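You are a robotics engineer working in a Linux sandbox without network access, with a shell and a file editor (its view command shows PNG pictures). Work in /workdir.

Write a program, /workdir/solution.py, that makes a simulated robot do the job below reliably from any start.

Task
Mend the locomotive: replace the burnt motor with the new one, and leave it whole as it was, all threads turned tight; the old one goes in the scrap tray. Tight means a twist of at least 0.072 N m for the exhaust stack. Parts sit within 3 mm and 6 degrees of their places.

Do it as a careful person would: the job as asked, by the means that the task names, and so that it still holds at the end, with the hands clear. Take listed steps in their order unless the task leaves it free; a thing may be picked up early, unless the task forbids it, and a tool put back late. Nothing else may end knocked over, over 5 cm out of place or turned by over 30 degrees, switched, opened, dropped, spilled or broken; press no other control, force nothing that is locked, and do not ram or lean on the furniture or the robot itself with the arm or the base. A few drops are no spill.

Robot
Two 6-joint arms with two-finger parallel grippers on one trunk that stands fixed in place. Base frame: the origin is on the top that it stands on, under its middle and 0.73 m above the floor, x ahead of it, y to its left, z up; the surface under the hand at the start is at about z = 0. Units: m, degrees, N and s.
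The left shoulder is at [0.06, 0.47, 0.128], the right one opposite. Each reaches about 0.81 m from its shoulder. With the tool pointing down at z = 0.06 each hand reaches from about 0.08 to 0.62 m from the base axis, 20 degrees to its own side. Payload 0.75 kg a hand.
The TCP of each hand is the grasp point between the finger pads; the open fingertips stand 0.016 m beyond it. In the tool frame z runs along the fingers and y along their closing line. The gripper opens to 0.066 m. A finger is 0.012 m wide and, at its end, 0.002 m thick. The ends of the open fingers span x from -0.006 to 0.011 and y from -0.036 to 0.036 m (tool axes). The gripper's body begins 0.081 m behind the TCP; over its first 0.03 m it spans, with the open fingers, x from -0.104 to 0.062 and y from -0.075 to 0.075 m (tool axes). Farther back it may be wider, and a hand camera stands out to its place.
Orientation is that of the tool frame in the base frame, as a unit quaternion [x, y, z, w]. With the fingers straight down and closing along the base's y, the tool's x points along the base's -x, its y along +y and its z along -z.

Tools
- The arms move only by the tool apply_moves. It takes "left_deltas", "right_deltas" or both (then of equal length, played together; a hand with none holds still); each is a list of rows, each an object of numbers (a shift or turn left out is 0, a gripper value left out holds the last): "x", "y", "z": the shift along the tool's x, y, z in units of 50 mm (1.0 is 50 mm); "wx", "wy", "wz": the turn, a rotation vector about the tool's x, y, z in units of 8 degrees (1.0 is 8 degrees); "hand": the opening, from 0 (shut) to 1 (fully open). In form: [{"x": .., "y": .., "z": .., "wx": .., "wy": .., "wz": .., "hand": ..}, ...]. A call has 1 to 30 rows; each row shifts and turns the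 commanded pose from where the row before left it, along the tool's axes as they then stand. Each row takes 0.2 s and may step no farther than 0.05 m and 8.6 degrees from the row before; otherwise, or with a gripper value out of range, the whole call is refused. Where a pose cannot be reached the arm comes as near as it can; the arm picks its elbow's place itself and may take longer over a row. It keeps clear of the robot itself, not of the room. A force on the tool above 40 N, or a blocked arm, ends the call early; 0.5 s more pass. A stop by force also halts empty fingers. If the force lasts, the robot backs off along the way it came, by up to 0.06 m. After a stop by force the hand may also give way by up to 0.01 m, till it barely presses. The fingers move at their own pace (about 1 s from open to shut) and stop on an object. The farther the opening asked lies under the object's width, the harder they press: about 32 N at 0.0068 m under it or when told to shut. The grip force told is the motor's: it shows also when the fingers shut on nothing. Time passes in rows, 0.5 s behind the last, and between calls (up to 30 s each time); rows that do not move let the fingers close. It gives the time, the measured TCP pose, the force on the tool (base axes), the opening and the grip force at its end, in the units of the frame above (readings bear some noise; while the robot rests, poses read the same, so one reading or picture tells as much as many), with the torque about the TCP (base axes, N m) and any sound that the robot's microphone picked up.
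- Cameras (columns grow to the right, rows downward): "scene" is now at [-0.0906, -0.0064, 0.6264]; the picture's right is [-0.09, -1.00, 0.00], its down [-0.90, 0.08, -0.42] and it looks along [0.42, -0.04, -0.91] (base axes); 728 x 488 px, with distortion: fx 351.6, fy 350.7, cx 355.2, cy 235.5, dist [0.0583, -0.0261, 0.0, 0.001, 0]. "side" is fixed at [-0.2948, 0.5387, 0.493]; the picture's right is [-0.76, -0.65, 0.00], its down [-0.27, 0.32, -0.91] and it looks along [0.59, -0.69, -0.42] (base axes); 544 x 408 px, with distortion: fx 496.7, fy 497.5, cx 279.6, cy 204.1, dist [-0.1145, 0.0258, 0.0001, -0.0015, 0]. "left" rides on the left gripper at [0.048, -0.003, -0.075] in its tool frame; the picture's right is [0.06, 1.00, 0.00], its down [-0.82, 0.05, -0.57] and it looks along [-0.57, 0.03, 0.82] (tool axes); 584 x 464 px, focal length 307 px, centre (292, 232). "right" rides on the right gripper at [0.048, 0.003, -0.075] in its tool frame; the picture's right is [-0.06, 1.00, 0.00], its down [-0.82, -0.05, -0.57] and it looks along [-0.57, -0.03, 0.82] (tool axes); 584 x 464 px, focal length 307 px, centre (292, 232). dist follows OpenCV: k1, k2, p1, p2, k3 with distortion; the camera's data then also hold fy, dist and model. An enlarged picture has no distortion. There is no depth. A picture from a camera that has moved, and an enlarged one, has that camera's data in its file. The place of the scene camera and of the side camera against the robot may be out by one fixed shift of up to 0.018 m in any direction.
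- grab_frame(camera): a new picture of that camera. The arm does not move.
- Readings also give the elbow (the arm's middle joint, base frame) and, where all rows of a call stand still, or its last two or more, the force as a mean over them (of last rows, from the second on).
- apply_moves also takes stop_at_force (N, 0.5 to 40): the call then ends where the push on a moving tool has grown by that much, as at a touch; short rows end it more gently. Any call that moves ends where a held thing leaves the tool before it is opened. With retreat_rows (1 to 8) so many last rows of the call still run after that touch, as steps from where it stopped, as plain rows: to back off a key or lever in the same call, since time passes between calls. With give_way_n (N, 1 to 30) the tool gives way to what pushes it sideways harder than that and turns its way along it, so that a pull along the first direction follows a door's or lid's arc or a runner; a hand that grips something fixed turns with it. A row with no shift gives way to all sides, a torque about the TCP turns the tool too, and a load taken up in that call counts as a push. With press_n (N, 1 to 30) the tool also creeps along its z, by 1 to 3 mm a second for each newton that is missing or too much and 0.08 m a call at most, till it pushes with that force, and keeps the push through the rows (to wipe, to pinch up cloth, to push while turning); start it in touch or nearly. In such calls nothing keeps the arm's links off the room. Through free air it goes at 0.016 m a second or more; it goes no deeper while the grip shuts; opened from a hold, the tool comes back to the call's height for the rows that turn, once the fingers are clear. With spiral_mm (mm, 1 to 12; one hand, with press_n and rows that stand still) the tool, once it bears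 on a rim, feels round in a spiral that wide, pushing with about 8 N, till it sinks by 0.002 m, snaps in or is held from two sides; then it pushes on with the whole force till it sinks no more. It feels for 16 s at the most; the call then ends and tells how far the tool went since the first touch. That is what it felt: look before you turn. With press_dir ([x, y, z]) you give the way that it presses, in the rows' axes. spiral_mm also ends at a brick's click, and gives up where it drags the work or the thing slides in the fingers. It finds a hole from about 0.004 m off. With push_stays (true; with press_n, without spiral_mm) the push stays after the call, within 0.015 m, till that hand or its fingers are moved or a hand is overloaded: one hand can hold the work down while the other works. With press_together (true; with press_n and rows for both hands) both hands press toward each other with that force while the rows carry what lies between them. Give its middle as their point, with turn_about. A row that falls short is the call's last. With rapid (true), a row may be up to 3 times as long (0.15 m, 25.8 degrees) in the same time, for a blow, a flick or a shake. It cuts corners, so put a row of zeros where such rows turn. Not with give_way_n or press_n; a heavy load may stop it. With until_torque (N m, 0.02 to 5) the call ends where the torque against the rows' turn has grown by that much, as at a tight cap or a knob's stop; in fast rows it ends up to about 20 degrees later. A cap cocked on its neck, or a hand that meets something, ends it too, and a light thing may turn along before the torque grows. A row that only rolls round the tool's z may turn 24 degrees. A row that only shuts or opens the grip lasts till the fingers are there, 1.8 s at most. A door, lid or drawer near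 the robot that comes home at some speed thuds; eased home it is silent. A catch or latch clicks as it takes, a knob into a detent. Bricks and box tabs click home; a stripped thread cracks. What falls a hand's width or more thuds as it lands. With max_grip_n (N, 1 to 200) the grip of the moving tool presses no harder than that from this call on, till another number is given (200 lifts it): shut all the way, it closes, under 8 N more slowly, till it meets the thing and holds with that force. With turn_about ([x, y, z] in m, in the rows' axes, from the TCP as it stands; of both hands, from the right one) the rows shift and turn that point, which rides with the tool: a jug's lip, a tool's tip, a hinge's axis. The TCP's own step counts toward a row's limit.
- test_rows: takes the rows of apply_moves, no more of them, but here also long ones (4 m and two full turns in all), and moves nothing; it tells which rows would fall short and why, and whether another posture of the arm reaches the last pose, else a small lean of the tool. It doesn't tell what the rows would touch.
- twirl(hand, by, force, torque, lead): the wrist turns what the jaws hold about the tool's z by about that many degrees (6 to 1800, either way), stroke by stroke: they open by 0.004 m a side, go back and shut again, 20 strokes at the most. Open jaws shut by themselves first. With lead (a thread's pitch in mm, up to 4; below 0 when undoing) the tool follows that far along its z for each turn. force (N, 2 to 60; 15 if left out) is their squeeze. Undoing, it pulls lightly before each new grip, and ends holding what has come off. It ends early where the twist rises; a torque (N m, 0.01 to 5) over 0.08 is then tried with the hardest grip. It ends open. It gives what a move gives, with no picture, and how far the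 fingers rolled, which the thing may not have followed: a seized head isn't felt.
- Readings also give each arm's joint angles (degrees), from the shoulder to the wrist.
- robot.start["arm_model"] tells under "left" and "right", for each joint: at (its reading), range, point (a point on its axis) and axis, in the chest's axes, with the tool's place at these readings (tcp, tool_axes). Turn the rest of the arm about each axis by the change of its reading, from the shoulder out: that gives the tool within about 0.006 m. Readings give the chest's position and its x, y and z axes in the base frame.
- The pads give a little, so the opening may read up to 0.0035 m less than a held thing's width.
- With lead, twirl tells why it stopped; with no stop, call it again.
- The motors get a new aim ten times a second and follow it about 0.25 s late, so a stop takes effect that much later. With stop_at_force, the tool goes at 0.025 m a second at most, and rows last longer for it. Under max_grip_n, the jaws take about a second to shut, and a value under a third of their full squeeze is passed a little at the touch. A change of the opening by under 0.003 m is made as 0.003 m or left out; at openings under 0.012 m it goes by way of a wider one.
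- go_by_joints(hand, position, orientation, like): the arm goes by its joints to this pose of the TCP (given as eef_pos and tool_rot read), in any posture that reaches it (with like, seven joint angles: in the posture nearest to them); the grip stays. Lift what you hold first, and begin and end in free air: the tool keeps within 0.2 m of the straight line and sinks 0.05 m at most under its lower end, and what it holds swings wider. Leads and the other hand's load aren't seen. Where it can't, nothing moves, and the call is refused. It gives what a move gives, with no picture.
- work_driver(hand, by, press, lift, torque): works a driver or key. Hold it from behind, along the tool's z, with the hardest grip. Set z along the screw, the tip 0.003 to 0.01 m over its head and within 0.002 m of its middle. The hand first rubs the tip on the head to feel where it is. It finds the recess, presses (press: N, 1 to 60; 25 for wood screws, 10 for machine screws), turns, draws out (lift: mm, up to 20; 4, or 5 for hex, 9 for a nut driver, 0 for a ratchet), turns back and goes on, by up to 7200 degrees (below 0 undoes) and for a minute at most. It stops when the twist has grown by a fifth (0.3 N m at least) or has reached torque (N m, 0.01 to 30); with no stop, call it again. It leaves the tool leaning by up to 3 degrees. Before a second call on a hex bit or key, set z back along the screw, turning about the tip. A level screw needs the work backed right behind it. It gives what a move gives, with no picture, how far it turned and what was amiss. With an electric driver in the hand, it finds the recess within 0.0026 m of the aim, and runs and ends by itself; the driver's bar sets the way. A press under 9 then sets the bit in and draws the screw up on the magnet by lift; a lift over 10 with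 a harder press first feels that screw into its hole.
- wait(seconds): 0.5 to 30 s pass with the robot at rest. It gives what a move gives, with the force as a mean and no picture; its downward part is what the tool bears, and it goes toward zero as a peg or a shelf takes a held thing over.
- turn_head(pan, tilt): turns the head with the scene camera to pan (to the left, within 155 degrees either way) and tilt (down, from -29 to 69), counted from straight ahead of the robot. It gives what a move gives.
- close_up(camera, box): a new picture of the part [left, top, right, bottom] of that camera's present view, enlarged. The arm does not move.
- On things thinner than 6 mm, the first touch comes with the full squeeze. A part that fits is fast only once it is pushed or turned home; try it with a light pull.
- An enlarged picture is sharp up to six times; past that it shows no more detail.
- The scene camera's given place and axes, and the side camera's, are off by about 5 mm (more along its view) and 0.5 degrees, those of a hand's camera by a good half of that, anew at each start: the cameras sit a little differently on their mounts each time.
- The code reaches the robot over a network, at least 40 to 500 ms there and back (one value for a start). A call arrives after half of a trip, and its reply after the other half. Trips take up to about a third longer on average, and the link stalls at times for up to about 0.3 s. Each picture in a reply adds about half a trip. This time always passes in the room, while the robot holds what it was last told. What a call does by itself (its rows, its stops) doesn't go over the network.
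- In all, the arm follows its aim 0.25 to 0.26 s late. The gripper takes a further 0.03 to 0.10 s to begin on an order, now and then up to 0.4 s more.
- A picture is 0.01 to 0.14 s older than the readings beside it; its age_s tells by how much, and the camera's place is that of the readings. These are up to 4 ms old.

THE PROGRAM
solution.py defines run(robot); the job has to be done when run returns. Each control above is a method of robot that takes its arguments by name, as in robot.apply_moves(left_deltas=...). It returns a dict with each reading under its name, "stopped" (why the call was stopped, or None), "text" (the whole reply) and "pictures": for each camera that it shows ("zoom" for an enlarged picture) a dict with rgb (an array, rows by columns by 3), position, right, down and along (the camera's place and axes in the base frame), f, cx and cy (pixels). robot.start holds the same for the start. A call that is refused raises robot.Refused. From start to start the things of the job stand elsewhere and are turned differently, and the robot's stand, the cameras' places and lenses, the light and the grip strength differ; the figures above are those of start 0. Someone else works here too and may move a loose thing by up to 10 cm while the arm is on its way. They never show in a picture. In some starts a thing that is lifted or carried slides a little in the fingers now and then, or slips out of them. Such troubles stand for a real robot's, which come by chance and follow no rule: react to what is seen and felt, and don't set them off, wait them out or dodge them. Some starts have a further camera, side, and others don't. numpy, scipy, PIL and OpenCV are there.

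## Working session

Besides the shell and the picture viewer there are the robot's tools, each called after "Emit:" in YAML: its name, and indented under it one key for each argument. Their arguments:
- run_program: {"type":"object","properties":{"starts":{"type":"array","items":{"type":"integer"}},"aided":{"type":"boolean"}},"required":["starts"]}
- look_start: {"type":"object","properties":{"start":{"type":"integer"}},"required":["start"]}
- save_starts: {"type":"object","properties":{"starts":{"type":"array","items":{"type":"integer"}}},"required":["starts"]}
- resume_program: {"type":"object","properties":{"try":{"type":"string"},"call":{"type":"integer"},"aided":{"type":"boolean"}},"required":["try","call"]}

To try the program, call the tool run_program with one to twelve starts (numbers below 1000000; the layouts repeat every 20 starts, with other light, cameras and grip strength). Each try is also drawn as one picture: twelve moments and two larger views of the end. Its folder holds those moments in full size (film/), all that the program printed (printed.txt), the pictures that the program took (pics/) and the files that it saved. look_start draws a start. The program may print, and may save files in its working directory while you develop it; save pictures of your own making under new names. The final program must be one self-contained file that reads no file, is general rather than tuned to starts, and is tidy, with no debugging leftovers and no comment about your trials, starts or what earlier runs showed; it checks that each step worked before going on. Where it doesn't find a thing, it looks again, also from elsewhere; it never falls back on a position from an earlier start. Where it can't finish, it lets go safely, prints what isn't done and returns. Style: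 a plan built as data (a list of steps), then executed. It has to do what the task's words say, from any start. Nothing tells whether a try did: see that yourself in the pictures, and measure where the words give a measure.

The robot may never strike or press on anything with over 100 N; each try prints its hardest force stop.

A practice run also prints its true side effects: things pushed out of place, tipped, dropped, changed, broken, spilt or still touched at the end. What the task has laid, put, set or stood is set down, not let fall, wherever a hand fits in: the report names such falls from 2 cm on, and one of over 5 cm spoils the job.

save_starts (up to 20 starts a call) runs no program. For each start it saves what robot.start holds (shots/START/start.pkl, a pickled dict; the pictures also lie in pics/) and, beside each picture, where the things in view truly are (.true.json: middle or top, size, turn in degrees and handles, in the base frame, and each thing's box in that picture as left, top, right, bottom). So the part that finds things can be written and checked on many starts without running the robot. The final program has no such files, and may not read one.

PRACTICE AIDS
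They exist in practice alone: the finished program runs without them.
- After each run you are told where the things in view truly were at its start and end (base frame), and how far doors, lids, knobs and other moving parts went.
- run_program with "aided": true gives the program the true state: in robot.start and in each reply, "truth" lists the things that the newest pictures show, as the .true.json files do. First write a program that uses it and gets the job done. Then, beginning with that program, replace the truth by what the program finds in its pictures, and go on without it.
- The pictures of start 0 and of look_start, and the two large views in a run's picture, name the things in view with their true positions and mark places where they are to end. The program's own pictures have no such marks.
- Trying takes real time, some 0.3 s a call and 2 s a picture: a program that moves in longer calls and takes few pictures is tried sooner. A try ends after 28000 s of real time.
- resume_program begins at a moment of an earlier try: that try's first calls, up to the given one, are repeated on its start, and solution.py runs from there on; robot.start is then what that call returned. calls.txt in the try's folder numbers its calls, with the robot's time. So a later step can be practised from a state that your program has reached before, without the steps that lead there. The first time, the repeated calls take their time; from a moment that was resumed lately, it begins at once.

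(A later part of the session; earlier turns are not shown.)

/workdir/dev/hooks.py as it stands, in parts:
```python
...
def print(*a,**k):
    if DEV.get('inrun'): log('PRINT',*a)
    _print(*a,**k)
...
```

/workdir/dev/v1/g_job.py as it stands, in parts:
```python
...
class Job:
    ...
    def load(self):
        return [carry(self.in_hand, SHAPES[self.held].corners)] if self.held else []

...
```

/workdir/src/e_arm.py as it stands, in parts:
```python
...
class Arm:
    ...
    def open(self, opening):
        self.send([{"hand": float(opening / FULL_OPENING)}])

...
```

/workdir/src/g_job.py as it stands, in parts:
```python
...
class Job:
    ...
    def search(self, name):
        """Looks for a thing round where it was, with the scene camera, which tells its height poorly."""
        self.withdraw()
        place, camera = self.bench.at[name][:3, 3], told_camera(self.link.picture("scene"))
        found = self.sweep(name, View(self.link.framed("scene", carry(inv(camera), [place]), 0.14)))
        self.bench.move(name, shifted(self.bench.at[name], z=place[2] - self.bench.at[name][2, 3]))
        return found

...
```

```bash
cd /workdir; sed -n 312,385p src/g_job.py; cat src/c_vision.py
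```

```text
    def choose(self, name, rather):
        """The best way to take a part: the arm (that one, if it can), the part's pose and the grip, if any."""
        T, owner = self.bench.where(name), self.bench.owner(name)
        fine = self.bench.things(2.5 * MM, owner)
        obstacles = np.vstack([fine[norm(fine - T[:3, 3], axis=1) < 0.09], self.bench.obstacles(but=owner)])
        obstacles, least = obstacles[obstacles[:, 2] > 0.012], np.inf
        best = self.arm if self.arm.span(T) < REACH[1] else self.nearer_arm(T), T, None
        for cost, lie, grip in ways_to_take(name, T):
            if cost >= least:
                break
            at = lie @ grip.pose
            out = way_out(at, carry(lie, SHAPES[name].corners))
            cost += tightness(min(hand(opening_for(grip.width)).distance(carry(inv(shifted(at, *shift)), obstacles))
                                  for shift in (0 * out, 0.3 * out, 0.6 * out, out, out + 0.04 * Z)))
            for arm in self.arms:
                total = cost + 1.5 * (arm is not rather)
                if total < least and arm.span(T) < FARTHEST and arm.gets_to(at) and arm.elbow_room(obstacles, at) > 0:
                    least, best = total, (arm, lie, grip)
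        return best

    def nudge(self, name):
        """Sets the shut fingers on a part that no grip suits, and drags it a little way toward more room."""
        arm, obstacles = self.arm, self.bench.obstacles(5 * MM, name)
        skin = carry(self.bench.at[name], SHAPES[name].skin(4 * MM))
        top, away = max(skin, key=lambda point: point[2] - norm((point - skin.mean(0))[:2])), skin.mean(0) - obstacles
        stands = [arm.stretched(pose(top, pointing_down(yaw)) @ inv(FINGERTIPS)) for yaw in range(0, 360, 30)]
        T = max(stands, key=lambda T: arm.gets_to(T) + hand(0).distance(carry(inv(T), obstacles)))
        way = unit(norm(away, axis=1) ** -5 @ away * [1, 1, 0]) + 5 * (arm.drawn_in(T, 0.4) - T)[:3, 3]
        self.bench.lose(name)
        self.travel(shifted(T, z=0.009), opening=0)
        arm.lower(0.03)
        arm.go(shifted(arm.tool, *0.025 * unit(way) - 3 * MM * Z), pace=0.005, learn=False)
        arm.go(shifted(arm.tool, z=0.03), pace=0.008)

    def reach_for(self, name, grip):
        """Brings the open fingers to the part's sides."""
        owner, astray = self.bench.owner(name), name in self.bench.astray
        for _ in range(3):
            T = self.bench.where(name)
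            out = way_out(T @ grip.pose, carry(T, SHAPES[name].corners))
            self.travel(shifted(T @ grip.pose, *out), opening_for(grip.width))
            if not self.sight(owner, FAIR if astray else FINE) and not astray:
                if owner == name:
                    self.bench.lose(name)
                raise Trouble(f"the {owner} is not where it was")
            if gap(T, self.bench.where(name))[0] < 4 * MM:
                break
        self.arm.go(self.bench.where(name) @ grip.pose, pace=0.005)
        self.arm.settle(self.bench.where(name) @ grip.pose, (0.5 if name == STACK else 0.9) * MM)

    def grasp(self, name, width):
        self.arm.shut(PARTS[name].squeeze)
        if abs(self.arm.width + 1 * MM - width) > 3 * MM:
            self.bench.lose(name)
            raise Trouble(f"the fingers did not close on the {name}")

    def comes_off(self):
        """Pulls lightly at the held part and tells whether the locomotive stays behind; if not, lets it down again."""
        start, stand, before = self.arm.tool, self.bench.at[LOCO], self.over_seat()
        self.arm.go(shifted(start, z=0.011), pace=0.003, learn=False)
        free = self.sight(LOCO, spread(2, 4, 2, 1)) and self.over_seat() > before + 4 * MM
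        self.bench.move(LOCO, stand)
        if not free:
            self.arm.go(start, pace=0.003, learn=False)
            self.bench.fit(self.held)
            self.held = None
        return free

    def lift(self):
        self.arm.go(self.arm.stretched(shifted(self.arm.tool, z=0.02)), pace=0.006)
        self.bench.astray.discard(self.held)
        self.check_hold(self.arm.view())

# --------------------------------------------------------------------------------- vision

Fit = namedtuple("Fit", "pose score colour length")
WAYS = 12


def ramp(x, low, high):
    return np.clip((x - low) / (high - low), 0, 1)


class View:
    """One picture. camera is its pose in the base frame; screens are (shape, pose, margin) in the way."""

    def __init__(self, picture, camera=None):
        rgb, self.f = picture["rgb"], picture["f"]
        self.centre = np.array([picture["cx"], picture["cy"]]) - 0.5
        if picture.get("dist") is not None:
            K = np.array([[self.f, 0, self.centre[0]], [0, self.f, self.centre[1]], [0, 0, 1]])
            lens = K.copy()
            lens[1, 1] = picture["fy"]
            rgb = cv2.undistort(rgb, lens, np.array(picture["dist"]), None, K)
        self.camera = told_camera(picture) if camera is None else camera
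        self.rgb, self.size = rgb, np.array(rgb.shape[1::-1])
        self.image = cv2.GaussianBlur(rgb.astype(np.float32), (0, 0), 0.7)
        self.screens, self.maps = [], {}

    def project(self, points):
        return self.pixels(carry(inv(self.camera), points))

    def pixels(self, local):
        return local[..., :2] / np.maximum(local[..., 2:], MM) * self.f + self.centre

    def on_level(self, pixel, z):
        """Where the ray through a pixel meets the level z."""
        ray = self.camera[:3, :3] @ np.r_[(np.asarray(pixel) - self.centre) / self.f, 1]
        return self.camera[:3, 3] + ray * (z - self.camera[2, 3]) / ray[2]

    def in_sight(self, points, screens):
        pixel = self.project(points)
        ok = ((pixel > 3) & (pixel < self.size - 4)).all(1)
        for shape, T, margin in screens:
            back = inv(T)
            ok[ok] = ~shape.hides(carry(back, self.camera[:3, 3]), carry(back, points[ok]), margin)
        return ok

    def shows(self, shape, T, points):
        """Which points of the shape at T are in the picture and in plain sight."""
        return self.in_sight(carry(T, points), [(shape, T, -0.15 * MM)] + self.screens)

    def outline(self, shape, T, step=4.0):
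        points, ways = shape.edge_points(carry(inv(T), self.camera[:3, 3]), step / self.f)
        ok = self.shows(shape, T, points)
        return points[ok], ways[ok]

    def colour(self, name):
        """How much each pixel looks like a named colour, 0 to 1."""
        if name not in self.maps:
            r, g, b = cv2.split(cv2.GaussianBlur(self.image, (0, 0), 1.0) + 6)
            self.maps[name] = COLOURS[name](r, g, b).astype(np.float32)
        return self.maps[name]

    def edge_distance(self):
        """For each of a dozen directions, how far each pixel is from an edge that runs that way."""
        if "edges" not in self.maps:
            image = cv2.GaussianBlur(self.image, (0, 0), 0.7)
            light = cv2.GaussianBlur(norm(image, axis=2), (0, 0), 1.5) + 60
            dx, dy = (cv2.Sobel(image, cv2.CV_32F, *d) / 8 / light[..., None] for d in ((1, 0), (0, 1)))
            xx, yy, xy = (dx * dx).sum(2), (dy * dy).sum(2), (dx * dy).sum(2)
            angle, strength = 0.5 * np.arctan2(2 * xy, xx - yy), np.sqrt(xx + yy) * 10000
            found = cv2.Canny((strength * np.cos(angle)).astype(np.int16), (strength * np.sin(angle)).astype(np.int16),
                              200, 380, L2gradient=True) > 0
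            turn = angle / np.pi * WAYS
            self.maps["edges"] = np.stack([cv2.distanceTransform(
                (~(found & (abs((turn - k + WAYS / 2) % WAYS - WAYS / 2) < 1.1))).astype(np.uint8), cv2.DIST_L2, 3)
                for k in range(WAYS)]).clip(0, 99)
        return self.maps["edges"]

    def nearest_edges(self, pixel, normal, reach):
        """How far along each normal the likeliest edge lies, and how clear it is."""
        offset = np.arange(-reach - 1, reach + 1.01, 0.5)
        along = normal[:, ::-1] * [1, -1]
        profile = 0
        for k in range(-2, 3):
            at = ((pixel + k * along)[:, None] + offset[:, None] * normal[:, None]).astype(np.float32)
            profile = profile + cv2.remap(self.image, at, None, cv2.INTER_LINEAR, borderMode=cv2.BORDER_REPLICATE) / 5
        slope, offset = norm(profile[:, 2:] - profile[:, :-2], axis=2), offset[1:-1]
        contrast = slope / (norm(profile[:, 1:-1], axis=2) + 60)
        peak = (slope[:, 1:-1] >= slope[:, :-2]) & (slope[:, 1:-1] > slope[:, 2:])
        merit = peak * np.minimum(contrast[:, 1:-1], 0.08) * np.exp(-0.5 * (offset[1:-1] / (0.6 * reach)) ** 2)
        row, i = np.arange(len(pixel)), merit.argmax(1) + 1
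        a, b, c = slope[row, i - 1], slope[row, i], slope[row, i + 1]
        fine = 0.5 * np.clip(0.5 * (a - c) / np.minimum(a - 2 * b + c, -1e-6), -1, 1)
        return offset[i] + fine, ramp(contrast[row, i], 0.015, 0.055) * peak.any(1)

    def painted(self, shape, T, count=900):
        """Points on the faces in sight, by colour."""
        if not len(shape.paint):
            return {}
        points, paint = shape.face_points(count)
        ok = self.shows(shape, T, points)
        return {name: points[ok & (paint == name)] for name in COLOURS if (ok & (paint == name)).any()}

    def colour_match(self, painted, local):
        """The share of the painted points that show their colour, for each pose in the camera's frame."""
        total, count = np.zeros(len(local)), 0
        for name, points in painted.items():
            pixel = self.pixels(points @ local[:, :3, :3].transpose(0, 2, 1) + local[:, None, :3, 3])
            u, v = np.clip(pixel.round().astype(int), 0, self.size - 1).transpose(2, 0, 1)
            total += self.colour(name)[v, u].sum(1)
            count += len(points)
        return total / count if count else total + 1

    def refine(self, shape, T, guess, unsure, reaches=(6, 4, 3, 2, 2)):
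        """Pulls the shape's edges onto those of the picture, from T on and not far from the guess."""
        pivot = guess @ pose(shape.middle)
        to_camera, firm = inv(self.camera), 1 / unsure ** 2
        for reach in reaches:
            points, ways = self.outline(shape, T)
            if len(points) < 12:
                return Fit(T, 0.0, 0.0, 0.0)
            pixel = self.project(carry(T, points))
            normal = unit(self.project(carry(T, points + 0.1 * MM * ways)) - pixel)[:, ::-1] * [-1, 1]
            offset, clear = self.nearest_edges(pixel, normal, reach)
            target = pixel + offset[:, None] * normal
            for k in range(5):
                world = carry(T, points)
                local = carry(to_camera, world)
                miss = ((self.pixels(local) - target) * normal).sum(1)
                pull = np.c_[normal, -(normal * local[:, :2]).sum(1) / local[:, 2]] * self.f / local[:, 2:]
                pull = pull @ to_camera[:3, :3] @ pivot[:3, :3]
                J = np.c_[pull, np.cross(carry(inv(pivot), world), pull)]
                scale = max(0.6, 0.35 * reach * 0.8 ** k)
                weight = clear / (1 + (miss / scale) ** 2) ** 2 / (8 * scale ** 2)
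                strayed = untwist(inv(pivot) @ T @ inv(guess) @ pivot)
                slope = J.T @ (weight * miss) + firm * strayed
                step = np.linalg.solve(J.T @ (J * weight[:, None]) + np.diag(firm), slope)
                T = pivot @ twist(-step) @ inv(pivot) @ T
        colour = self.colour_match(self.painted(shape, T), (to_camera @ T)[None])[0]
        found = (clear > 0.3) & (abs(miss) < 1)
        u, v = pixel[~found].round().astype(int).T
        telling = len(found) - 0.5 * self.colour("glare")[v, u].sum()
        return Fit(T, found.sum() / telling, colour, 4 * local[:, 2].sum() / self.f / shape.size)

    def likeness(self, points, ways, painted, local, blur):
        """How well an outline and its colours match, to within blur pixels, at each pose in the camera's frame."""
        turn = local[:, :3, :3].transpose(0, 2, 1).astype(np.float32)
        at = points.astype(np.float32) @ turn + local[:, None, :3, 3].astype(np.float32)
        along = ways.astype(np.float32) @ turn
        course = along[..., :2] * at[..., 2:] - at[..., :2] * along[..., 2:]
        way = np.round(np.arctan2(course[..., 0], -course[..., 1]) / np.pi * WAYS).astype(int) % WAYS
        u, v = np.clip(self.pixels(at).round().astype(int), 0, self.size - 1).transpose(2, 0, 1)
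        on_edge = 1 / (1 + (self.edge_distance()[way, v, u] / blur) ** 2)
        return on_edge.mean(1) + 0.6 * self.colour_match(painted, local)

    def rough_places(self, shape, guess, unsure, keep):
        """A few likely poses round the guess, by a search that narrows from coarse to fine."""
        points, ways = self.outline(shape, guess, 3.0)
        if len(points) < 12:
            return []
        thin = np.linspace(0, len(points) - 1, min(len(points), 180)).astype(int)
        points, ways = points[thin], ways[thin]
        painted = self.painted(shape, guess, 250)
        pivot, rng = guess @ pose(shape.middle), np.random.default_rng(0)
        before, after = inv(self.camera) @ pivot, inv(pivot) @ guess
        depth, radius = norm(before[:3, 3]), norm(points - shape.middle, axis=1).mean()
        per_pixel = depth / self.f * np.r_[1, 1, 1, np.full(3, 1 / radius)]
        per_pixel[2] *= min(3, depth / radius)
        trials = np.vstack([np.zeros(6), rng.normal(size=(3000, 6)) * unsure])
        blur = np.clip(np.sort(unsure / per_pixel)[-2] * 0.4, 3, 16)
        while True:
            moves = np.tile(np.eye(4), (len(trials), 1, 1))
            moves[:, :3, :3], moves[:, :3, 3] = Rotation.from_rotvec(trials[:, 3:]).as_matrix(), trials[:, :3]
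            merit = self.likeness(points, ways, painted, before @ moves @ after, blur)
            merit -= 0.002 * ((trials / unsure) ** 2).sum(1)
            order, best = np.argsort(-merit), []
            while len(order) and len(best) < (keep if blur <= 2 else 20):
                best.append(trials[order[0]])
                order = order[norm((trials[order] - best[-1]) / per_pixel, axis=1) > 1.5 * blur]
            if blur <= 2:
                return [pivot @ twist(v) @ after for v in best]
            jitter = np.minimum(per_pixel * blur * 0.6, unsure * 0.5)
            trials = np.vstack([best, np.repeat(best, 60, 0) + rng.normal(size=(60 * len(best), 6)) * jitter])
            blur = max(2, blur * 0.7)

    def locate(self, shape, guess, unsure, keep=4, shakes=12):
        """The best fit of the shape near the guess; unsure is along and about the shape's axes."""
        middle, rng = pose(shape.middle), np.random.default_rng(0)

        def worth(fit):
            return merit_of(fit) - 0.004 * np.sum((untwist(inv(guess @ middle) @ fit.pose @ middle) / unsure) ** 2)

        starts = [guess] + self.rough_places(shape, guess, unsure, keep)
        best = max((self.refine(shape, T, guess, unsure) for T in starts), key=worth)
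        for _ in range(shakes):
            pivot = best.pose @ middle
            nearer = unit(inv(pivot)[:3] @ self.camera[:, 3]) * rng.normal() * unsure[2]
            shake = untwist(inv(pivot) @ guess @ middle) * [0, 0, 0, 1, 1, 0] + np.r_[nearer, 0, 0, 0]
            shake += rng.normal(size=6) * np.minimum(unsure, spread(0.7, 0.7, 1, 0.5))
            best = max(best, self.refine(shape, pivot @ twist(shake) @ inv(middle), guess, unsure), key=worth)
        return best

    def verify(self, shape, guess, unsure, *wider):
        """The fit near the guess, unless a wider search finds one that is clearly better."""
        near, *far = (self.locate(shape, guess, axes) for axes in (unsure, *wider))
        return max([near, *filter(convincing, far)], key=lambda fit: merit_of(fit) + 0.07 * (fit is near))

    def sweep(self, shape, place, radius, yaws=range(0, 360, 45)):
        """The best fit of the shape standing within about that radius of a place, turned any way."""
        unsure = spread(radius / 2 / MM, 5, 1, 16)
        return max((self.locate(shape, pose(place, spin("z", yaw)), unsure, 2, 0) for yaw in yaws), key=merit_of)

    def tumbled(self, shape, guess, rests):
        """The best fit of the shape lying about where the guess does: on a side that it rests on, or any way up."""
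        rng, eye, place = np.random.default_rng(0), self.camera[:3, 3], carry(guess, shape.middle)
        blur, floor = 0.055 * shape.size * self.f / norm(place - eye), carry(guess, shape.corners)[:, 2].min()
        points, paint = shape.face_points(80)
        painted = {name: points[paint == name] for name in COLOURS if (paint == name).any()}
        lies = [(pose(turn=spin("z", yaw)) @ shape.laid(down), 0.0) for down in rests for yaw in range(0, 360, 15)]
        lies += [(shape.laid(-turn[2], turn), rng.uniform(0, 0.012)) for turn in Rotation.random(500, rng).as_matrix()]
        found = []
        for T, rise in lies:
            T = shifted(T, *place[:2], floor + rise)
            points, ways = shape.edge_points(carry(inv(T), eye), 2 * blur / self.f)
            ok = ~shape.hides(carry(inv(T), eye), points)
            trials = np.tile(T, (200, 1, 1))
            trials[:, :2, 3] += rng.normal(size=(200, 2)) * shape.size / 6
            likeness = self.likeness(points[ok], ways[ok], painted, inv(self.camera) @ trials, blur)
            found.append((likeness.max(), trials[likeness.argmax()]))
        unsure = spread(60 * shape.size, 60 * shape.size, 9, 9)
        fits = sorted((self.locate(shape, T, unsure, 2, 0) for _, T in sorted(found, key=first)[-24:]), key=evidence)
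        return max((self.locate(shape, fit.pose, 0.7 * unsure, 3, 6) for fit in fits[-4:]), key=evidence)

    def blobs(self, colour, radius, paper):
        """(strength, place) of the spots of about that radius where the table, short of the paper, has that colour."""
        x, y = np.meshgrid(np.arange(-0.15, 0.75, 3 * MM), np.arange(-0.65, 0.65, 3 * MM))
        table, eye = np.stack([x, y, 0 * x], axis=2), self.camera[:3, 3]
        seen = (x < np.interp(y, paper[:, 1], paper[:, 0])) & (np.hypot(x, y) > 0.055)
        seen &= np.hypot(x - eye[0], y - eye[1]) < 1.5 * eye[2]
        seen[seen] = self.in_sight(table[seen], self.screens)
        if not seen.any():
            return []
        rgb = cv2.remap(self.image, self.project(table).astype(np.float32), None, cv2.INTER_LINEAR) + 1
        match = COLOURS[colour](*cv2.split(rgb * WOOD / np.median(rgb[seen], axis=0) + 6)) * seen
        near, wide = (gaussian_filter(match, blur) / np.maximum(gaussian_filter(seen * 1.0, blur), least)
                      for blur, least in ((0.23 * radius / MM, 0.6), (0.58 * radius / MM, 0.3)))
        strength = near - 0.9 * wide
        peak = (strength == maximum_filter(strength, int(radius / MM))) & (strength > 0.05)
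        return list(zip(strength[peak], table[peak]))

    def patches(self, colour, z):
        """The places on the level z of the patches of a colour, the largest first."""
        mask = cv2.morphologyEx((self.colour(colour) > 0.5).astype(np.uint8), cv2.MORPH_CLOSE, np.ones((5, 5)))
        _, _, stats, centres = cv2.connectedComponentsWithStats(mask)
        return [self.on_level(centres[k], z) * [1, 1, 0] for k in 1 + np.argsort(-stats[1:, 4]) if stats[k, 4] > 40]

    def paper_foot(self):
        """Points along the line where, going away from the robot, the wood gives way to paper or wall."""
        x, y = np.meshgrid(np.arange(0.15, 0.85, 0.005), np.arange(-0.45, 0.45, 0.01))
        table = np.c_[x.ravel(), y.ravel(), np.zeros(x.size)]
        seen = self.in_sight(table, self.screens).reshape(x.shape)
        pixel = self.project(table).astype(np.float32).reshape(*x.shape, 2)
        red, _, blue = cv2.split(cv2.remap(self.image, pixel, None, cv2.INTER_LINEAR) + 1)
        wood = seen & (x < 0.4)
        pale = seen & (blue / red > 1.25 * np.median((blue / red)[wood])) & (red > 0.6 * np.median(red[wood]))
        pale = cv2.morphologyEx(pale.astype(np.uint8), cv2.MORPH_OPEN, np.ones((3, 3)))
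        foot = grey_opening(np.where(pale.any(1), x[0, pale.argmax(1)], x.max()), 15)
        return np.c_[foot, y[:, 0], np.zeros(len(y))]


def merit_of(fit):
    return fit.score + 0.5 * fit.colour


def evidence(fit):
    """How much speaks for a fit: the edges found, less those missed, and the colours."""
    return (0.5 * fit.score - 0.2) * fit.length + 0.5 * fit.colour


def agreement(views, shape, T):
    """Fits the shape to one view after the other. Gives all the evidence, the pose, and the second best score."""
    fits = []
    for view in views:
        fits.append(view.locate(shape, T, spread(2.5, 2.5, 3, 3), 1, 2))
        T = fits[-1].pose if fits[-1].score > 0.5 else T
    return sum(map(evidence, fits)), T, sorted(fit.score * convincing(fit) for fit in fits)[-2:][0]


def convincing(fit):
    return fit.score > 0.4 and fit.colour > 0.15 and merit_of(fit) > 0.75


def told_camera(picture):
    axes = np.c_[picture["right"], picture["down"], picture["along"]]
    return pose(picture["position"], Rotation.from_matrix(axes).as_matrix())


COLOURS = {
    "yellow": lambda r, g, b: ramp(b / r, 0.42, 0.27) * ramp(g / r, 0.35, 0.48) * ramp(r, 28, 52),
    "red": lambda r, g, b: ramp(g / r, 0.55, 0.38) * ramp(b / g, 0.5, 0.7) * ramp(r, 30, 50),
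    "green": lambda r, g, b: ramp(g / r, 1.05, 1.3) * ramp(g / b, 1.0, 1.2),
    "blue": lambda r, g, b: ramp(b / r, 1.1, 1.4) * ramp(b / g, 1.0, 1.2),
    "pale": lambda r, g, b: ramp(b / r, 0.55, 0.7) * ramp(r, 70, 110) * ramp(b / r, 1.4, 1.2),
    "black": lambda r, g, b: ramp(r + g + b, 260, 160),
    "sooty": lambda r, g, b: ramp(r + g + b, 300, 60),
    "white": lambda r, g, b: ramp(b / r, 0.6, 0.75) * ramp(r + g + b, 220, 450),
    "glare": lambda r, g, b: ramp(r + g + b, 735, 765),
}
WOOD = np.array([190.0, 145.0, 95.0])
MISTAKEN_FOR = {"sooty": ("black", "dark"), "white": ("pale", "grey", "blue")}
```

```bash
cd /workdir/runs; grep -n "PRINT\|INJECT\|STEP\|STOPPED" 042_start56/log.txt | cut -c1-200; grep -n "PRINT\|INJECT\|STEP\|STOPPED" 042_start54/log.txt | cut -c1-200; grep -n "PRINT\|INJECT\|STEP\|STOPPED" 042_start58/log.txt | cut -c1-220
```

```text
1:[0] === STEP 0 find the things sim 0.0 real 0 pics 0
7:[5] === STEP 1 put the new motor within reach sim 8.7 real 29 pics 3
35:[41] === STEP 2 unscrew the exhaust stack sim 93.3 real 144 pics 12
90:[116] === STEP 3 lift off the bonnet sim 253.5 real 397 pics 22
104:[128] STOPPED apply_moves stopped in row 9 (right hand): the held thing left the tool; the commanded pose is now the measured one
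106:[128] PRINT Trying to lift off the bonnet: the right hand was stopped: stopped in row 9 (right hand): the held thing left the tool; the commanded pose is now the measured one.
126:[156] PRINT Trying to lift off the bonnet: the locomotive was not found.
145:[183] PRINT Trying to lift off the bonnet: the locomotive was not found.
164:[210] PRINT Trying to lift off the bonnet: the locomotive was not found.
183:[237] PRINT Trying to lift off the bonnet: the locomotive was not found.
202:[264] PRINT Trying to lift off the bonnet: the locomotive was not found.
221:[291] PRINT Trying to lift off the bonnet: the locomotive was not found.
240:[318] PRINT Trying to lift off the bonnet: the locomotive was not found.
241:[318] PRINT GAVE UP at lift off the bonnet
1:[0] === STEP 0 find the things sim 0.0 real 0 pics 0
7:[5] === STEP 1 put the new motor within reach sim 8.1 real 28 pics 3
35:[39] === STEP 2 unscrew the exhaust stack sim 92.4 real 149 pics 12
90:[114] === STEP 3 lift off the bonnet sim 259.2 real 405 pics 22
105:[126] INJECTED engine bonnet [ 226.9  -72.1  127.5   -0.2    0.2 -153.2] w 0.0
106:[126] PRINT Trying to lift off the bonnet: the right hand was stopped: the held thing left the tool.
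114:[136] PRINT Trying to lift off the bonnet: the locomotive was not found.
121:[145] PRINT Trying to lift off the bonnet: the locomotive was not found.
128:[154] PRINT Trying to lift off the bonnet: the locomotive was not found.
135:[163] PRINT Trying to lift off the bonnet: the locomotive was not found.
142:[172] PRINT Trying to lift off the bonnet: the locomotive was not found.
149:[181] PRINT Trying to lift off the bonnet: the locomotive was not found.
156:[190] PRINT Trying to lift off the bonnet: the locomotive was not found.
157:[190] PRINT GAVE UP at lift off the bonnet
1:[0] === STEP 0 find the things sim 0.0 real 0 pics 0
7:[5] === STEP 1 put the new motor within reach sim 5.6 real 25 pics 3
35:[36] === STEP 2 unscrew the exhaust stack sim 91.3 real 151 pics 12
90:[90] INJECTED exhaust stack [ 228.4 -228.9   37.3   -0.     0.    29.9] w 0.0
91:[90] PRINT Trying to unscrew the exhaust stack: the right hand was stopped: the held thing left the tool.
123:[148] PRINT Trying to unscrew the exhaust stack: the right hand was stopped: right hand out of reach, approached as far as the arm can: row 18 (row 18: the arm would meet the robot's body; short by 0.011 m and 0.0 de
133:[163] PRINT Trying to unscrew the exhaust stack: the right hand was stopped: right hand out of reach, approached as far as the arm can: row 16 (row 16: the arm would meet the robot's body; short by 0.017 m and 3.0 de
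143:[178] PRINT Trying to unscrew the exhaust stack: the right hand was stopped: right hand out of reach, approached as far as the arm can: row 18 (row 18: the arm would meet the robot's body; short by 0.008 m and 0.0 de
153:[193] PRINT Trying to unscrew the exhaust stack: the right hand was stopped: right hand out of reach, approached as far as the arm can: row 18 (row 18: the arm would meet the robot's body; short by 0.005 m and 0.0 de
163:[208] PRINT Trying to unscrew the exhaust stack: the right hand was stopped: right hand out of reach, approached as far as the arm can: row 23 (row 23: the arm would meet the robot's body; short by 0.006 m and 2.0 de
173:[223] PRINT Trying to unscrew the exhaust stack: the right hand was stopped: right hand out of reach, approached as far as the arm can: row 18 (row 18: the arm would meet the robot's body; short by 0.007 m and 0.0 de
183:[238] PRINT Trying to unscrew the exhaust stack: the right hand was stopped: right hand out of reach, approached as far as the arm can: row 22 (row 22: the arm would meet the robot's body; short by 0.007 m and 1.0 de
184:[238] PRINT GAVE UP at unscrew the exhaust stack
```

```bash
cd /workdir/runs; sed -n 88,135p 042_start58/log.txt | cut -c1-330; sed -n '/^14[5-9] /p;/^15[0-3] /p;/^16[0-4] /p' 042_start58/trace.txt | cut -c1-260
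```

```text
[88]   spot [ 230. -230.    0.    0.    0.   30.]
[89] TEXT apply_moves ['heard: thud']
[90] INJECTED exhaust stack [ 228.4 -228.9   37.3   -0.     0.    29.9] w 0.0
[90] PRINT Trying to unscrew the exhaust stack: the right hand was stopped: the held thing left the tool.
[90]   recover right
[92]    shut 0.0 20.7
[94]   find right locomotive
[96]    L026 l locomot s=0.94 c=0.95 v=3.4 d=[-0.1 -0.9 -0.3 -0.4  0.2  1. ] T[261 -96  56]y-37t0
[96]   find right exhaust stack
[96]   hunt right exhaust stack
[103]   H01 study exhaust stack lead [ 228.2 -229.6    0. ] score 0.51 mid [ 216. -256.   12.] down [-0.97 -0.25 -0.01] T[ 215 -258   10]y-28t90 41s
[105]   O01 T[ 215 -258   10]y-28t90
[107]   O02 T[ 215 -258   10]y-28t90
[110]   O03 T[ 215 -258   10]y-28t90
[110]   spots [ 222. -253.    0.] [ 216. -246.    0.] [ 213. -259.    0.] [ 312. -174.    0.] [177. -87.  78.] [ 275. -352.   19.] [ 228. -123.    0.] [ 299. -170.   38.]
[117]   H02 study exhaust stack lead [ 221.9 -252.6    0. ] score 0.78 mid [ 216. -256.   11.] down [ 0.86  0.5  -0.  ] T[ 215 -258   10]y-28t90 39s
[117]   choose exhaust stack right w 19 pt [ 0.  0. 13.] tool down [-0.04 -0.01  1.  ] part down [ 1.    0.01 -0.  ] rest [ 1. -0. -0.] 
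[117]   reach_for right exhaust stack
[119]    L027 l stack s=0.76 c=0.97 v=3.3 d=[ 1.5 -0.3  0.4 -0.7  2.4 -0.5] T[ 215 -258   10]y-28t90
[123]    settle 3 [ 0.4 -0.3  0.9 -0.   0.3  0. ]
[124]    shut 0.0185 33.3
[125]   lift right
[127]    L028 l stack s=0.77 c=0.93 v=2.7 d=[-0.3  0.1  0.5 -0.4 -1.8 -0. ] T[ 214 -257   41]y-28t90
[127]    L029 l stack s=0.78 c=0.93 v=2.7 d=[-0.3  0.1  0.5 -0.4 -1.9 -0. ] T[ 214 -257   41]y-28t90
[127]    NOT well held [  12.6   -0.2   10.3 -178.3  -89.5  178. ]
[127]   park right
[127]   spot [ 185. -275.    0.    0.    0.  -90.]
[136]    lower None 26.9/2 25.6/3 23.1/1 21.9/2 19.9/3 19.0/8 19.0/12
[136]   release right
[139]   find right exhaust stack
[139]   hunt right exhaust stack
[146]   H03 study exhaust stack lead [ 185.  -257.     9.7] score 0.87 mid [ 182. -279.    9.] down [-0.96 -0.27  0.03] T[ 182 -280   10]y-1t90 38s
[146]   choose exhaust stack right w 19 pt [ 0.  0. 13.] tool down [-0.64  0.01  0.77] part down [-1.   -0.01  0.03] rest [-0. -0. -1.] 
[146]   reach_for right exhaust stack
[148] TEXT apply_moves ["right hand out of reach, approached as far as the arm can: row 18 (row 18: the arm would meet the robot's body; short by 0.011 m and 0.0 degrees)"]
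[148] PRINT Trying to unscrew the exhaust stack: the right hand was stopped: right hand out of reach, approached as far as the arm can: row 18 (row 18: the arm would meet the robot's body; short by 0.011 m and 0.0 degrees).
[148]   recover right
[151]   find right locomotive
[154]    L030 l locomot s=0.92 c=0.95 v=3.4 d=[ 0.   0.2  0.1 -0.3  0.1 -0.1] T[261 -96  56]y-37t0
[154]   find right exhaust stack
[154]   hunt right exhaust stack
[161]   H04 study exhaust stack lead [ 182.7 -260.7   10.1] score 0.81 mid [ 183. -279.    9.] down [ 1.   -0.04  0.04] T[ 182 -280   10]y-1t90 40s
[161]   choose exhaust stack right w 19 pt [ 0.  0. 13.] tool down [-0.53 -0.04  0.85] part down [ 1.   -0.04  0.04] rest [-0. -0. -1.] 
[161]   reach_for right exhaust stack
[163] TEXT apply_moves ["right hand out of reach, approached as far as the arm can: row 16 (row 16: the arm would meet the robot's body; short by 0.017 m and 3.0 degrees)"]
[163] PRINT Trying to unscrew the exhaust stack: the right hand was stopped: right hand out of reach, approached as far as the arm can: row 16 (row 16: the arm would meet the robot's body; short by 0.017 m and 3.0 degrees).
[163]   recover right
[166]   find right locomotive
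145 apply 13 r 484.5 [ 225.  -273.4  117.5] F [2.0, 4.3, 1.2] T [-0.2, 0.13, 0.0] w 0.066 0.1 q [  50.9  -14.5  127.3   -1.3   67.9 -126.2] aim [  50.8  -14.9  126.9   -1.    68.2 -126.2]  
147 apply 30 r 514.7 [ 193.7 -283.6  111.7] F [6.9, 3.4, 2.4] T [-0.1, 0.19, 0.19] w 0.031 0.0 q [ 31.5 -27.1 143.6  31.3  59.1  22.9] aim [ 24.8 -22.9 160.9  61.9  42.2  69.5]  
148 apply 23 r 519.1 [ 181.3 -286.2   80.7] F [2.0, -1.9, 5.3] T [0.03, 0.21, 0.21] w 0.031 0.0 q [ 23.1 -29.9 158.1  53.2  49.5  79.9] aim [ 24.8 -22.9 160.9  61.9  42.2  69.5]  
149 wait 0 r 521.0 [ 181.2 -286.2   79.9] F [0.9, -2.2, 4.8] T [-0.01, 0.2, 0.25] w 0.031 0.0 q [ 23.2 -29.7 158.1  53.3  49.3  79.9] aim [ 23.  -29.9 158.1  53.3  49.6  79.7]  
150 apply 1 r 522.1 [ 180.  -285.1   79.9] F [-5.4, -3.9, -1.3] T [-0.01, -0.04, 0.03] w 0.031 0.1 q [ 23.6 -29.7 158.1  53.4  49.3  80.1] aim [ 23.3 -30.1 157.5  53.5  49.6  80.2]  
151 apply 1 r 523.8 [ 179.8 -284.4   80. ] F [1.6, 1.0, 0.1] T [-0.05, 0.06, 0.08] w 0.0451 0.0 q [ 23.7 -29.7 158.1  53.6  49.3  79.8] aim [ 23.3 -30.1 157.5  53.5  49.6  80.2]  
152 apply 30 r 530.8 [ 251.2 -170.2  155.1] F [-5.3, -6.7, -3.1] T [0.23, -0.14, -0.11] w 0.066 0.1 q [ 49.5  -0.7 106.2  15.   73.  -25. ] aim [ 58.   12.4  82.2  -0.9  85.6 -82.6]  
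153 apply 15 r 534.7 [ 284.1 -113.5  176.6] F [-3.1, -3.1, -2.6] T [0.07, -0.1, -0.02] w 0.066 0.1 q [ 58.2  13.3  82.5  -0.9  85.5 -82.6] aim [ 58.   12.4  82.2  -0.9  85.6 -82.6]  
160 apply 13 r 574.0 [ 221.8 -277.6  116.2] F [-0.2, 1.1, 1.5] T [-0.04, -0.06, 0.02] w 0.066 0.1 q [  50.6  -15.7  128.6   -1.    67.3 -126.8] aim [  50.5  -16.4  128.2   -1.2   68.2 -126.4]  
162 apply 30 r 605.4 [ 191.  -282.2  109.1] F [6.5, 4.6, 1.3] T [-0.11, 0.22, 0.2] w 0.031 0.1 q [ 32.6 -31.5 147.8  33.2  53.   19.3] aim [ 35.  -27.2 158.9  45.4  35.7  92.4]  
163 apply 19 r 609.6 [ 180.4 -281.3   68.1] F [2.1, -2.1, 4.6] T [0.04, 0.2, 0.13] w 0.031 0.1 q [ 34.1 -31.2 159.   46.6  37.8  91.4] aim [ 35.  -27.2 158.9  45.4  35.7  92.4]  
164 wait 0 r 611.5 [ 179.8 -281.2   67.5] F [0.9, -2.1, 4.2] T [0.06, 0.23, 0.08] w 0.031 0.1 q [ 34.2 -31.1 159.1  46.6  37.7  91.4] aim [ 34.  -31.1 159.   46.6  37.9  91.4]  
```

```bash
cd /workdir/runs; sed -n 90,146p 042_start56/log.txt | cut -c1-220; sed -n 100,122p 042_start54/log.txt | cut -c1-220
```

```text
[116] === STEP 3 lift off the bonnet sim 253.5 real 397 pics 22
[116]   choose engine bonnet right w 56 pt [ 3. -0. 32.] tool down [-0.  0.  1.] part down [-0. -0. -1.] rest [-0. -0. -1.] usual
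[116]   find right locomotive
[119]    L026 l locomot s=0.94 c=0.91 v=4.1 d=[ 0.9  0.5 -0.4 -0.1  0.1  0. ] T[286 -38  56]y-122t0
[119]   choose engine bonnet right w 56 pt [ 3. -0. 32.] tool down [ 0. -0.  1.] part down [ 0.  0. -1.] rest [-0. -0. -1.] usual
[119]   reach_for right engine bonnet
[121]    L027 l locomot s=0.92 c=0.94 v=2.9 d=[ 0.   0.3  0.4  0.  -0.  -0. ] T[286 -38  56]y-122t0
[123]    settle 1 [-0.8 -0.3  0.5 -0.   0.   0.2]
[124]    shut 0.0553 21.2
[125]   lift right
[127]    L028 l bonnet s=0.89 c=0.95 v=1.7 d=[0.3 0.1 0.4 0.  0.2 0.1] T[273 -59  87]y-122t1
[127]    L029 l bonnet s=0.89 c=0.95 v=1.7 d=[0.3 0.1 0.4 0.  0.2 0.1] T[273 -59  87]y-122t1
[127]   park right
[127]   spot [ 335. -230.    0.    0.    0.  -60.]
[128] STOPPED apply_moves stopped in row 9 (right hand): the held thing left the tool; the commanded pose is now the measured one
[128] TEXT apply_moves ['stopped in row 9 (right hand): the held thing left the tool; the commanded pose is now the measured one']
[128] PRINT Trying to lift off the bonnet: the right hand was stopped: stopped in row 9 (right hand): the held thing left the tool; the commanded pose is now the measured one.
[128]   recover right
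[130]    shut 0.0 15.4
[132]   find right locomotive
[134]    L030 l locomot s=0.30 c=0.85 v=3.4 BAD d=[ 1.   0.4  0.8 -0.  -0.1  0.4] T[286 -38  56]y-122t0
[135]    L031 s locomot s=0.29 c=0.83 v=3.9 BAD d=[ 283.5  -43.6    1.3    0.1    0.2 -124.6] T[286 -38  56]y-122t0
[135]   search right locomotive
[138]    L032 s locomot s=0.55 c=0.77 v=10.7 d=[ 287.2  -38.     8.6   -0.3    0.2 -122.9] T[286 -38  56]y-122t0
[140]    L033 l locomot s=0.29 c=0.83 v=3.5 BAD d=[ 4.7  0.1 -0.7 -0.1 -0.2 -1.6] T[286 -38  56]y-122t0
[141]    L034 s locomot s=0.30 c=0.82 v=3.5 BAD d=[ 284.8  -42.3   -1.1    0.    -0.2 -124.5] T[286 -38  56]y-122t0
[141]   search right locomotive
[144]    L035 s locomot s=0.57 c=0.73 v=10.6 d=[ 287.3  -38.     8.6   -0.2    0.3 -122.8] T[286 -38  56]y-122t0
[146]    L036 l locomot s=0.31 c=0.82 v=3.6 BAD d=[ 5.7  1.   0.1  0.4  0.5 -1.6] T[286 -38  56]y-122t0
[147]    L037 s locomot s=0.31 c=0.82 v=3.5 BAD d=[ 284.3  -44.8    1.6    0.2    0.2 -124.4] T[286 -38  56]y-122t0
[147]   search right locomotive
[150]    L038 s locomot s=0.58 c=0.73 v=10.6 d=[ 287.2  -38.     8.6   -0.2    0.3 -122.8] T[286 -38  56]y-122t0
[152]    L039 l locomot s=0.30 c=0.83 v=3.6 BAD d=[ 6.2  0.3  0.4 -0.3  0.6 -1.7] T[286 -38  56]y-122t0
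[153]    L040 s locomot s=0.31 c=0.83 v=3.6 BAD d=[ 284.2  -44.3    0.2    0.5    0.2 -124.4] T[286 -38  56]y-122t0
[153]   search right locomotive
[156]    L041 s locomot s=0.57 c=0.72 v=10.6 d=[ 287.3  -38.     8.6   -0.2    0.3 -122.8] T[286 -38  56]y-122t0
[156] PRINT Trying to lift off the bonnet: the locomotive was not found.
[156]   recover right
[159]   find right locomotive
[161]    L042 l locomot s=0.30 c=0.81 v=3.5 BAD d=[ 6.8  1.1  0.5  0.1  0.4 -1.7] T[286 -38  56]y-122t0
[162]    L043 s locomot s=0.33 c=0.81 v=3.5 BAD d=[ 284.7  -44.5   -0.8    0.5    0.1 -124.4] T[286 -38  56]y-122t0
[162]   search right locomotive
[165]    L044 s locomot s=0.57 c=0.73 v=10.6 d=[ 287.3  -38.     8.6   -0.2    0.3 -122.9] T[286 -38  56]y-122t0
[167]    L045 l locomot s=0.30 c=0.81 v=3.6 BAD d=[ 5.9  1.3  0.1  0.3  0.5 -1.6] T[286 -38  56]y-122t0
[168]    L046 s locomot s=0.31 c=0.82 v=3.7 BAD d=[ 285.   -44.2   -0.3    0.4    0.2 -124.3] T[286 -38  56]y-122t0
[168]   search right locomotive
[171]    L047 s locomot s=0.57 c=0.73 v=10.5 d=[ 287.3  -38.     8.6   -0.2    0.3 -122.8] T[286 -38  56]y-122t0
[173]    L048 l locomot s=0.31 c=0.83 v=3.5 BAD d=[ 5.8  0.6  0.3  0.   0.6 -1.7] T[286 -38  56]y-122t0
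[174]    L049 s locomot s=0.33 c=0.82 v=3.5 BAD d=[ 284.3  -44.     0.4    0.3    0.2 -124.4] T[286 -38  56]y-122t0
[174]   search right locomotive
[177]    L050 s locomot s=0.58 c=0.73 v=10.6 d=[ 287.3  -38.     8.6   -0.2    0.3 -122.9] T[286 -38  56]y-122t0
[179]    L051 l locomot s=0.31 c=0.82 v=3.6 BAD d=[ 5.8  2.3 -0.3  0.8  0.4 -1.5] T[286 -38  56]y-122t0
[180]    L052 s locomot s=0.35 c=0.81 v=3.5 BAD d=[ 285.5  -44.5   -0.3    0.6    0.2 -124.1] T[286 -38  56]y-122t0
[180]   search right locomotive
[183]    L053 s locomot s=0.57 c=0.72 v=10.5 d=[ 287.3  -38.     8.6   -0.2    0.3 -122.8] T[286 -38  56]y-122t0
[183] PRINT Trying to lift off the bonnet: the locomotive was not found.
[183]   recover right
[122]   lift right
[124]    L028 l bonnet s=0.91 c=0.97 v=1.7 d=[ 0.2  0.   0.3 -0.1  0.3  0.3] T[196 -12  86]y-155t1
[124]    L029 l bonnet s=0.91 c=0.97 v=1.7 d=[ 0.2  0.   0.3 -0.1  0.3  0.2] T[196 -12  86]y-155t1
[124]   park right
[124]   spot [ 245. -125.    0.    0.    0. -150.]
[126] INJECTED engine bonnet [ 226.9  -72.1  127.5   -0.2    0.2 -153.2] w 0.0
[126] PRINT Trying to lift off the bonnet: the right hand was stopped: the held thing left the tool.
[126]   recover right
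[128]    shut 0.0 0.0
[130]   find right locomotive
[132]    L030 l locomot s=0.22 c=0.58 v=9.5 BAD d=[-0.6 -0.1 -0.4 -0.1  0.3  0.2] T[220   0  56]y-155t0
[133]    L031 s locomot s=0.28 c=0.42 v=11.1 BAD d=[ 477.2   -7.6    1.4    0.3    0.2 -121.7] T[220   0  56]y-155t0
[133]   search right locomotive
[136]    L032 s locomot s=0.40 c=0.68 v=6.7 BAD d=[344.6  58.    1.6   0.2   0.1  25. ] T[220   0  56]y-155t0
[136] PRINT Trying to lift off the bonnet: the locomotive was not found.
[136]   recover right
[139]   find right locomotive
[141]    L033 l locomot s=0.22 c=0.56 v=9.4 BAD d=[-0.8  0.4 -0.   0.1  0.4  0.1] T[220   0  56]y-155t0
[142]    L034 s locomot s=0.27 c=0.42 v=11.3 BAD d=[ 475.4   -5.1    2.5    0.3    0.4 -121. ] T[220   0  56]y-155t0
[142]   search right locomotive
[145]    L035 s locomot s=0.43 c=0.58 v=14.9 BAD d=[ 223.9    1.8    1.6   -0.2    0.5 -155. ] T[220   0  56]y-155t0
[145] PRINT Trying to lift off the bonnet: the locomotive was not found.
[145]   recover right
```

```bash
cd /workdir/runs; python3 - <<'E'
import glob,re,numpy as np
rows=[]
for f in glob.glob('0[34]*/trace.txt'):
    for l in open(f):
        m=re.search(r' q \[([^\]]*)\] aim \[([^\]]*)\]',l)
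        if not m: continue
        q=np.array(m[1].split(),float); a=np.array(m[2].split(),float)
        if q[2]>143 or a[2]>143: rows.append((q[2],f.split('/')[0],l.split()[0],l.split()[3],q,a[2]))
rows.sort(key=lambda r:-r[0])
seen={}
for r in rows:
    seen.setdefault(r[1],r)
for r in list(seen.values())[:30]: print(r)
E
grep -h "out of reach" 0[34]*/log.txt | grep TEXT | sed 's/.*(row [0-9]*: //; s/; short.*//' | sort | uniq -c; python3 - <<'E'
import pickle
s=pickle.load(open('/workdir/runs/042_start58/S0.pkl','rb'))['start']
print(s['arm_model']['right']['range'])
E
```

```text
(np.float64(162.1), '039_start51', '567', 'r', array([ 77.8, -31.8, 162.1,  -8.4,  37.1,  20.8]), np.float64(170.1))
(np.float64(159.4), '042_start58', '196', 'r', array([ 24.4, -32.6, 159.4,  53.3,  47.3,  80.5]), np.float64(159.0))
(np.float64(156.7), '035_start7', '442', 'r', array([  50.4,    5.5,  156.7,   70.6,   58.2, -161. ]), np.float64(157.3))
(np.float64(156.2), '035_start9', '636', 'r', array([  41.9,   11. ,  156.2,   67.5,   66.4, -161.4]), np.float64(157.0))
(np.float64(154.3), '039_start41', '619', 'r', array([  52.9,    6.9,  154.3,   73. ,   66.3, -156. ]), np.float64(155.0))
(np.float64(153.5), '039_start42', '174', 'r', array([113.2,  -0.9, 153.5, -88.5,  34.9, -50.2]), np.float64(153.1))
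(np.float64(150.8), '042_start65', '229', 'r', array([ 60.4,   6.2, 150.8, -76.3,  59.8, 157.5]), np.float64(151.0))
(np.float64(150.8), '042_start59', '458', 'r', array([  43.8,    8.4,  150.8,   92. ,   56.7, -154.6]), np.float64(151.3))
(np.float64(149.0), '035_start4', '781', 'r', array([100.3, -11.2, 149. , -13.5,  53.6, -31.9]), np.float64(148.5))
(np.float64(148.7), '036_start25', '190', 'r', array([ 50.9, -16.7, 148.7,  -1.3,  48.6, -62.6]), np.float64(148.3))
(np.float64(148.3), '033_start5', '186', 'r', array([ 50.4, -16.8, 148.3,  -1.3,  48.6, -64. ]), np.float64(148.2))
(np.float64(147.6), '042_start45', '195', 'r', array([ 48.9, -17.9, 147.6,  -0.8,  50.8, -65.5]), np.float64(147.4))
(np.float64(147.6), '038_start108', '201', 'r', array([ 42.3, -18.1, 147.6,  -2.5,  49.6, -60.2]), np.float64(147.4))
(np.float64(147.5), '035_start8', '252', 'r', array([ 41.3, -14.6, 147.5,  -1.6,  45.7, -62. ]), np.float64(147.6))
(np.float64(147.0), '036_start36', '207', 'r', array([ 41.8, -16. , 147. ,   1.8,  47.2, -31.8]), np.float64(147.2))
(np.float64(146.9), '035_start2', '189', 'r', array([ 57.4, -15.7, 146.9,   1.9,  51.8, -36.4]), np.float64(146.6))
(np.float64(146.9), '033_start8', '196', 'r', array([ 43.4, -16.3, 146.9,  -2. ,  48.6, -59.2]), np.float64(146.8))
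(np.float64(146.9), '039_start48', '340', 'r', array([ 42.2, -16.7, 146.9,  -2.9,  48.8, -59.8]), np.float64(146.4))
(np.float64(146.7), '038_start102', '209', 'r', array([ 57.7, -15.9, 146.7,   1.9,  51.9, -36.5]), np.float64(146.9))
(np.float64(145.9), '039_start49', '577', 'r', array([  72.8,  -10.6,  145.9,    1.2,   45. , -133.4]), np.float64(146.0))
(np.float64(145.7), '034_start17', '216', 'r', array([  39.2,  -11.4,  145.7,   -2.6,   45.8, -111.1]), np.float64(145.6))
(np.float64(145.4), '033_start9', '343', 'r', array([  72.4,  -10.2,  145.4,    1.2,   44.9, -163. ]), np.float64(144.9))
(np.float64(145.2), '036_start38', '253', 'r', array([  45.8,  -12.3,  145.2,   -1.3,   47.9, -100.9]), np.float64(145.4))
(np.float64(145.2), '038_start120', '245', 'r', array([   8.9,  -12.8,  145.2,    8.7,   49.7, -115.3]), np.float64(145.8))
(np.float64(144.9), '034_start0', '249', 'r', array([   8.9,  -12.8,  144.9,    8.4,   49.9, -114.7]), np.float64(145.4))
(np.float64(144.8), '035_start0', '326', 'r', array([   9.2,  -12.2,  144.8,    8.1,   49.2, -115. ]), np.float64(144.4))
(np.float64(144.8), '036_start20', '243', 'r', array([  9.2, -12.6, 144.8,   8.4,  49.4, -84.8]), np.float64(145.0))
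(np.float64(144.7), '042_start55', '380', 'r', array([ 73.8,  -9.7, 144.7,   1.7,  44.2, -14.8]), np.float64(144.3))
(np.float64(144.7), '039_start40', '335', 'r', array([   9.3,  -12.1,  144.7,    8.4,   49.4, -115.8]), np.float64(144.5))
(np.float64(144.2), '039_start46', '362', 'r', array([ 55.7, -11.7, 144.2,   4.9,  48.4, -67.4]), np.float64(144.5))
      1 joint 4 at its end (1 is at the shoulder)
      2 joint 5 at its end (1 is at the shoulder)
     12 joint 6 at its end (1 is at the shoulder)
     20 the arm is stretched
     29 the arm would meet the other arm
     22 the arm would meet the robot's body
[[-175.0, 175.0], [-104.0, 70.0], [0.0, 0.0], [2.0, 178.0], [-175.0, 175.0], [-105.0, 126.0], [-175.0, 175.0]]
```

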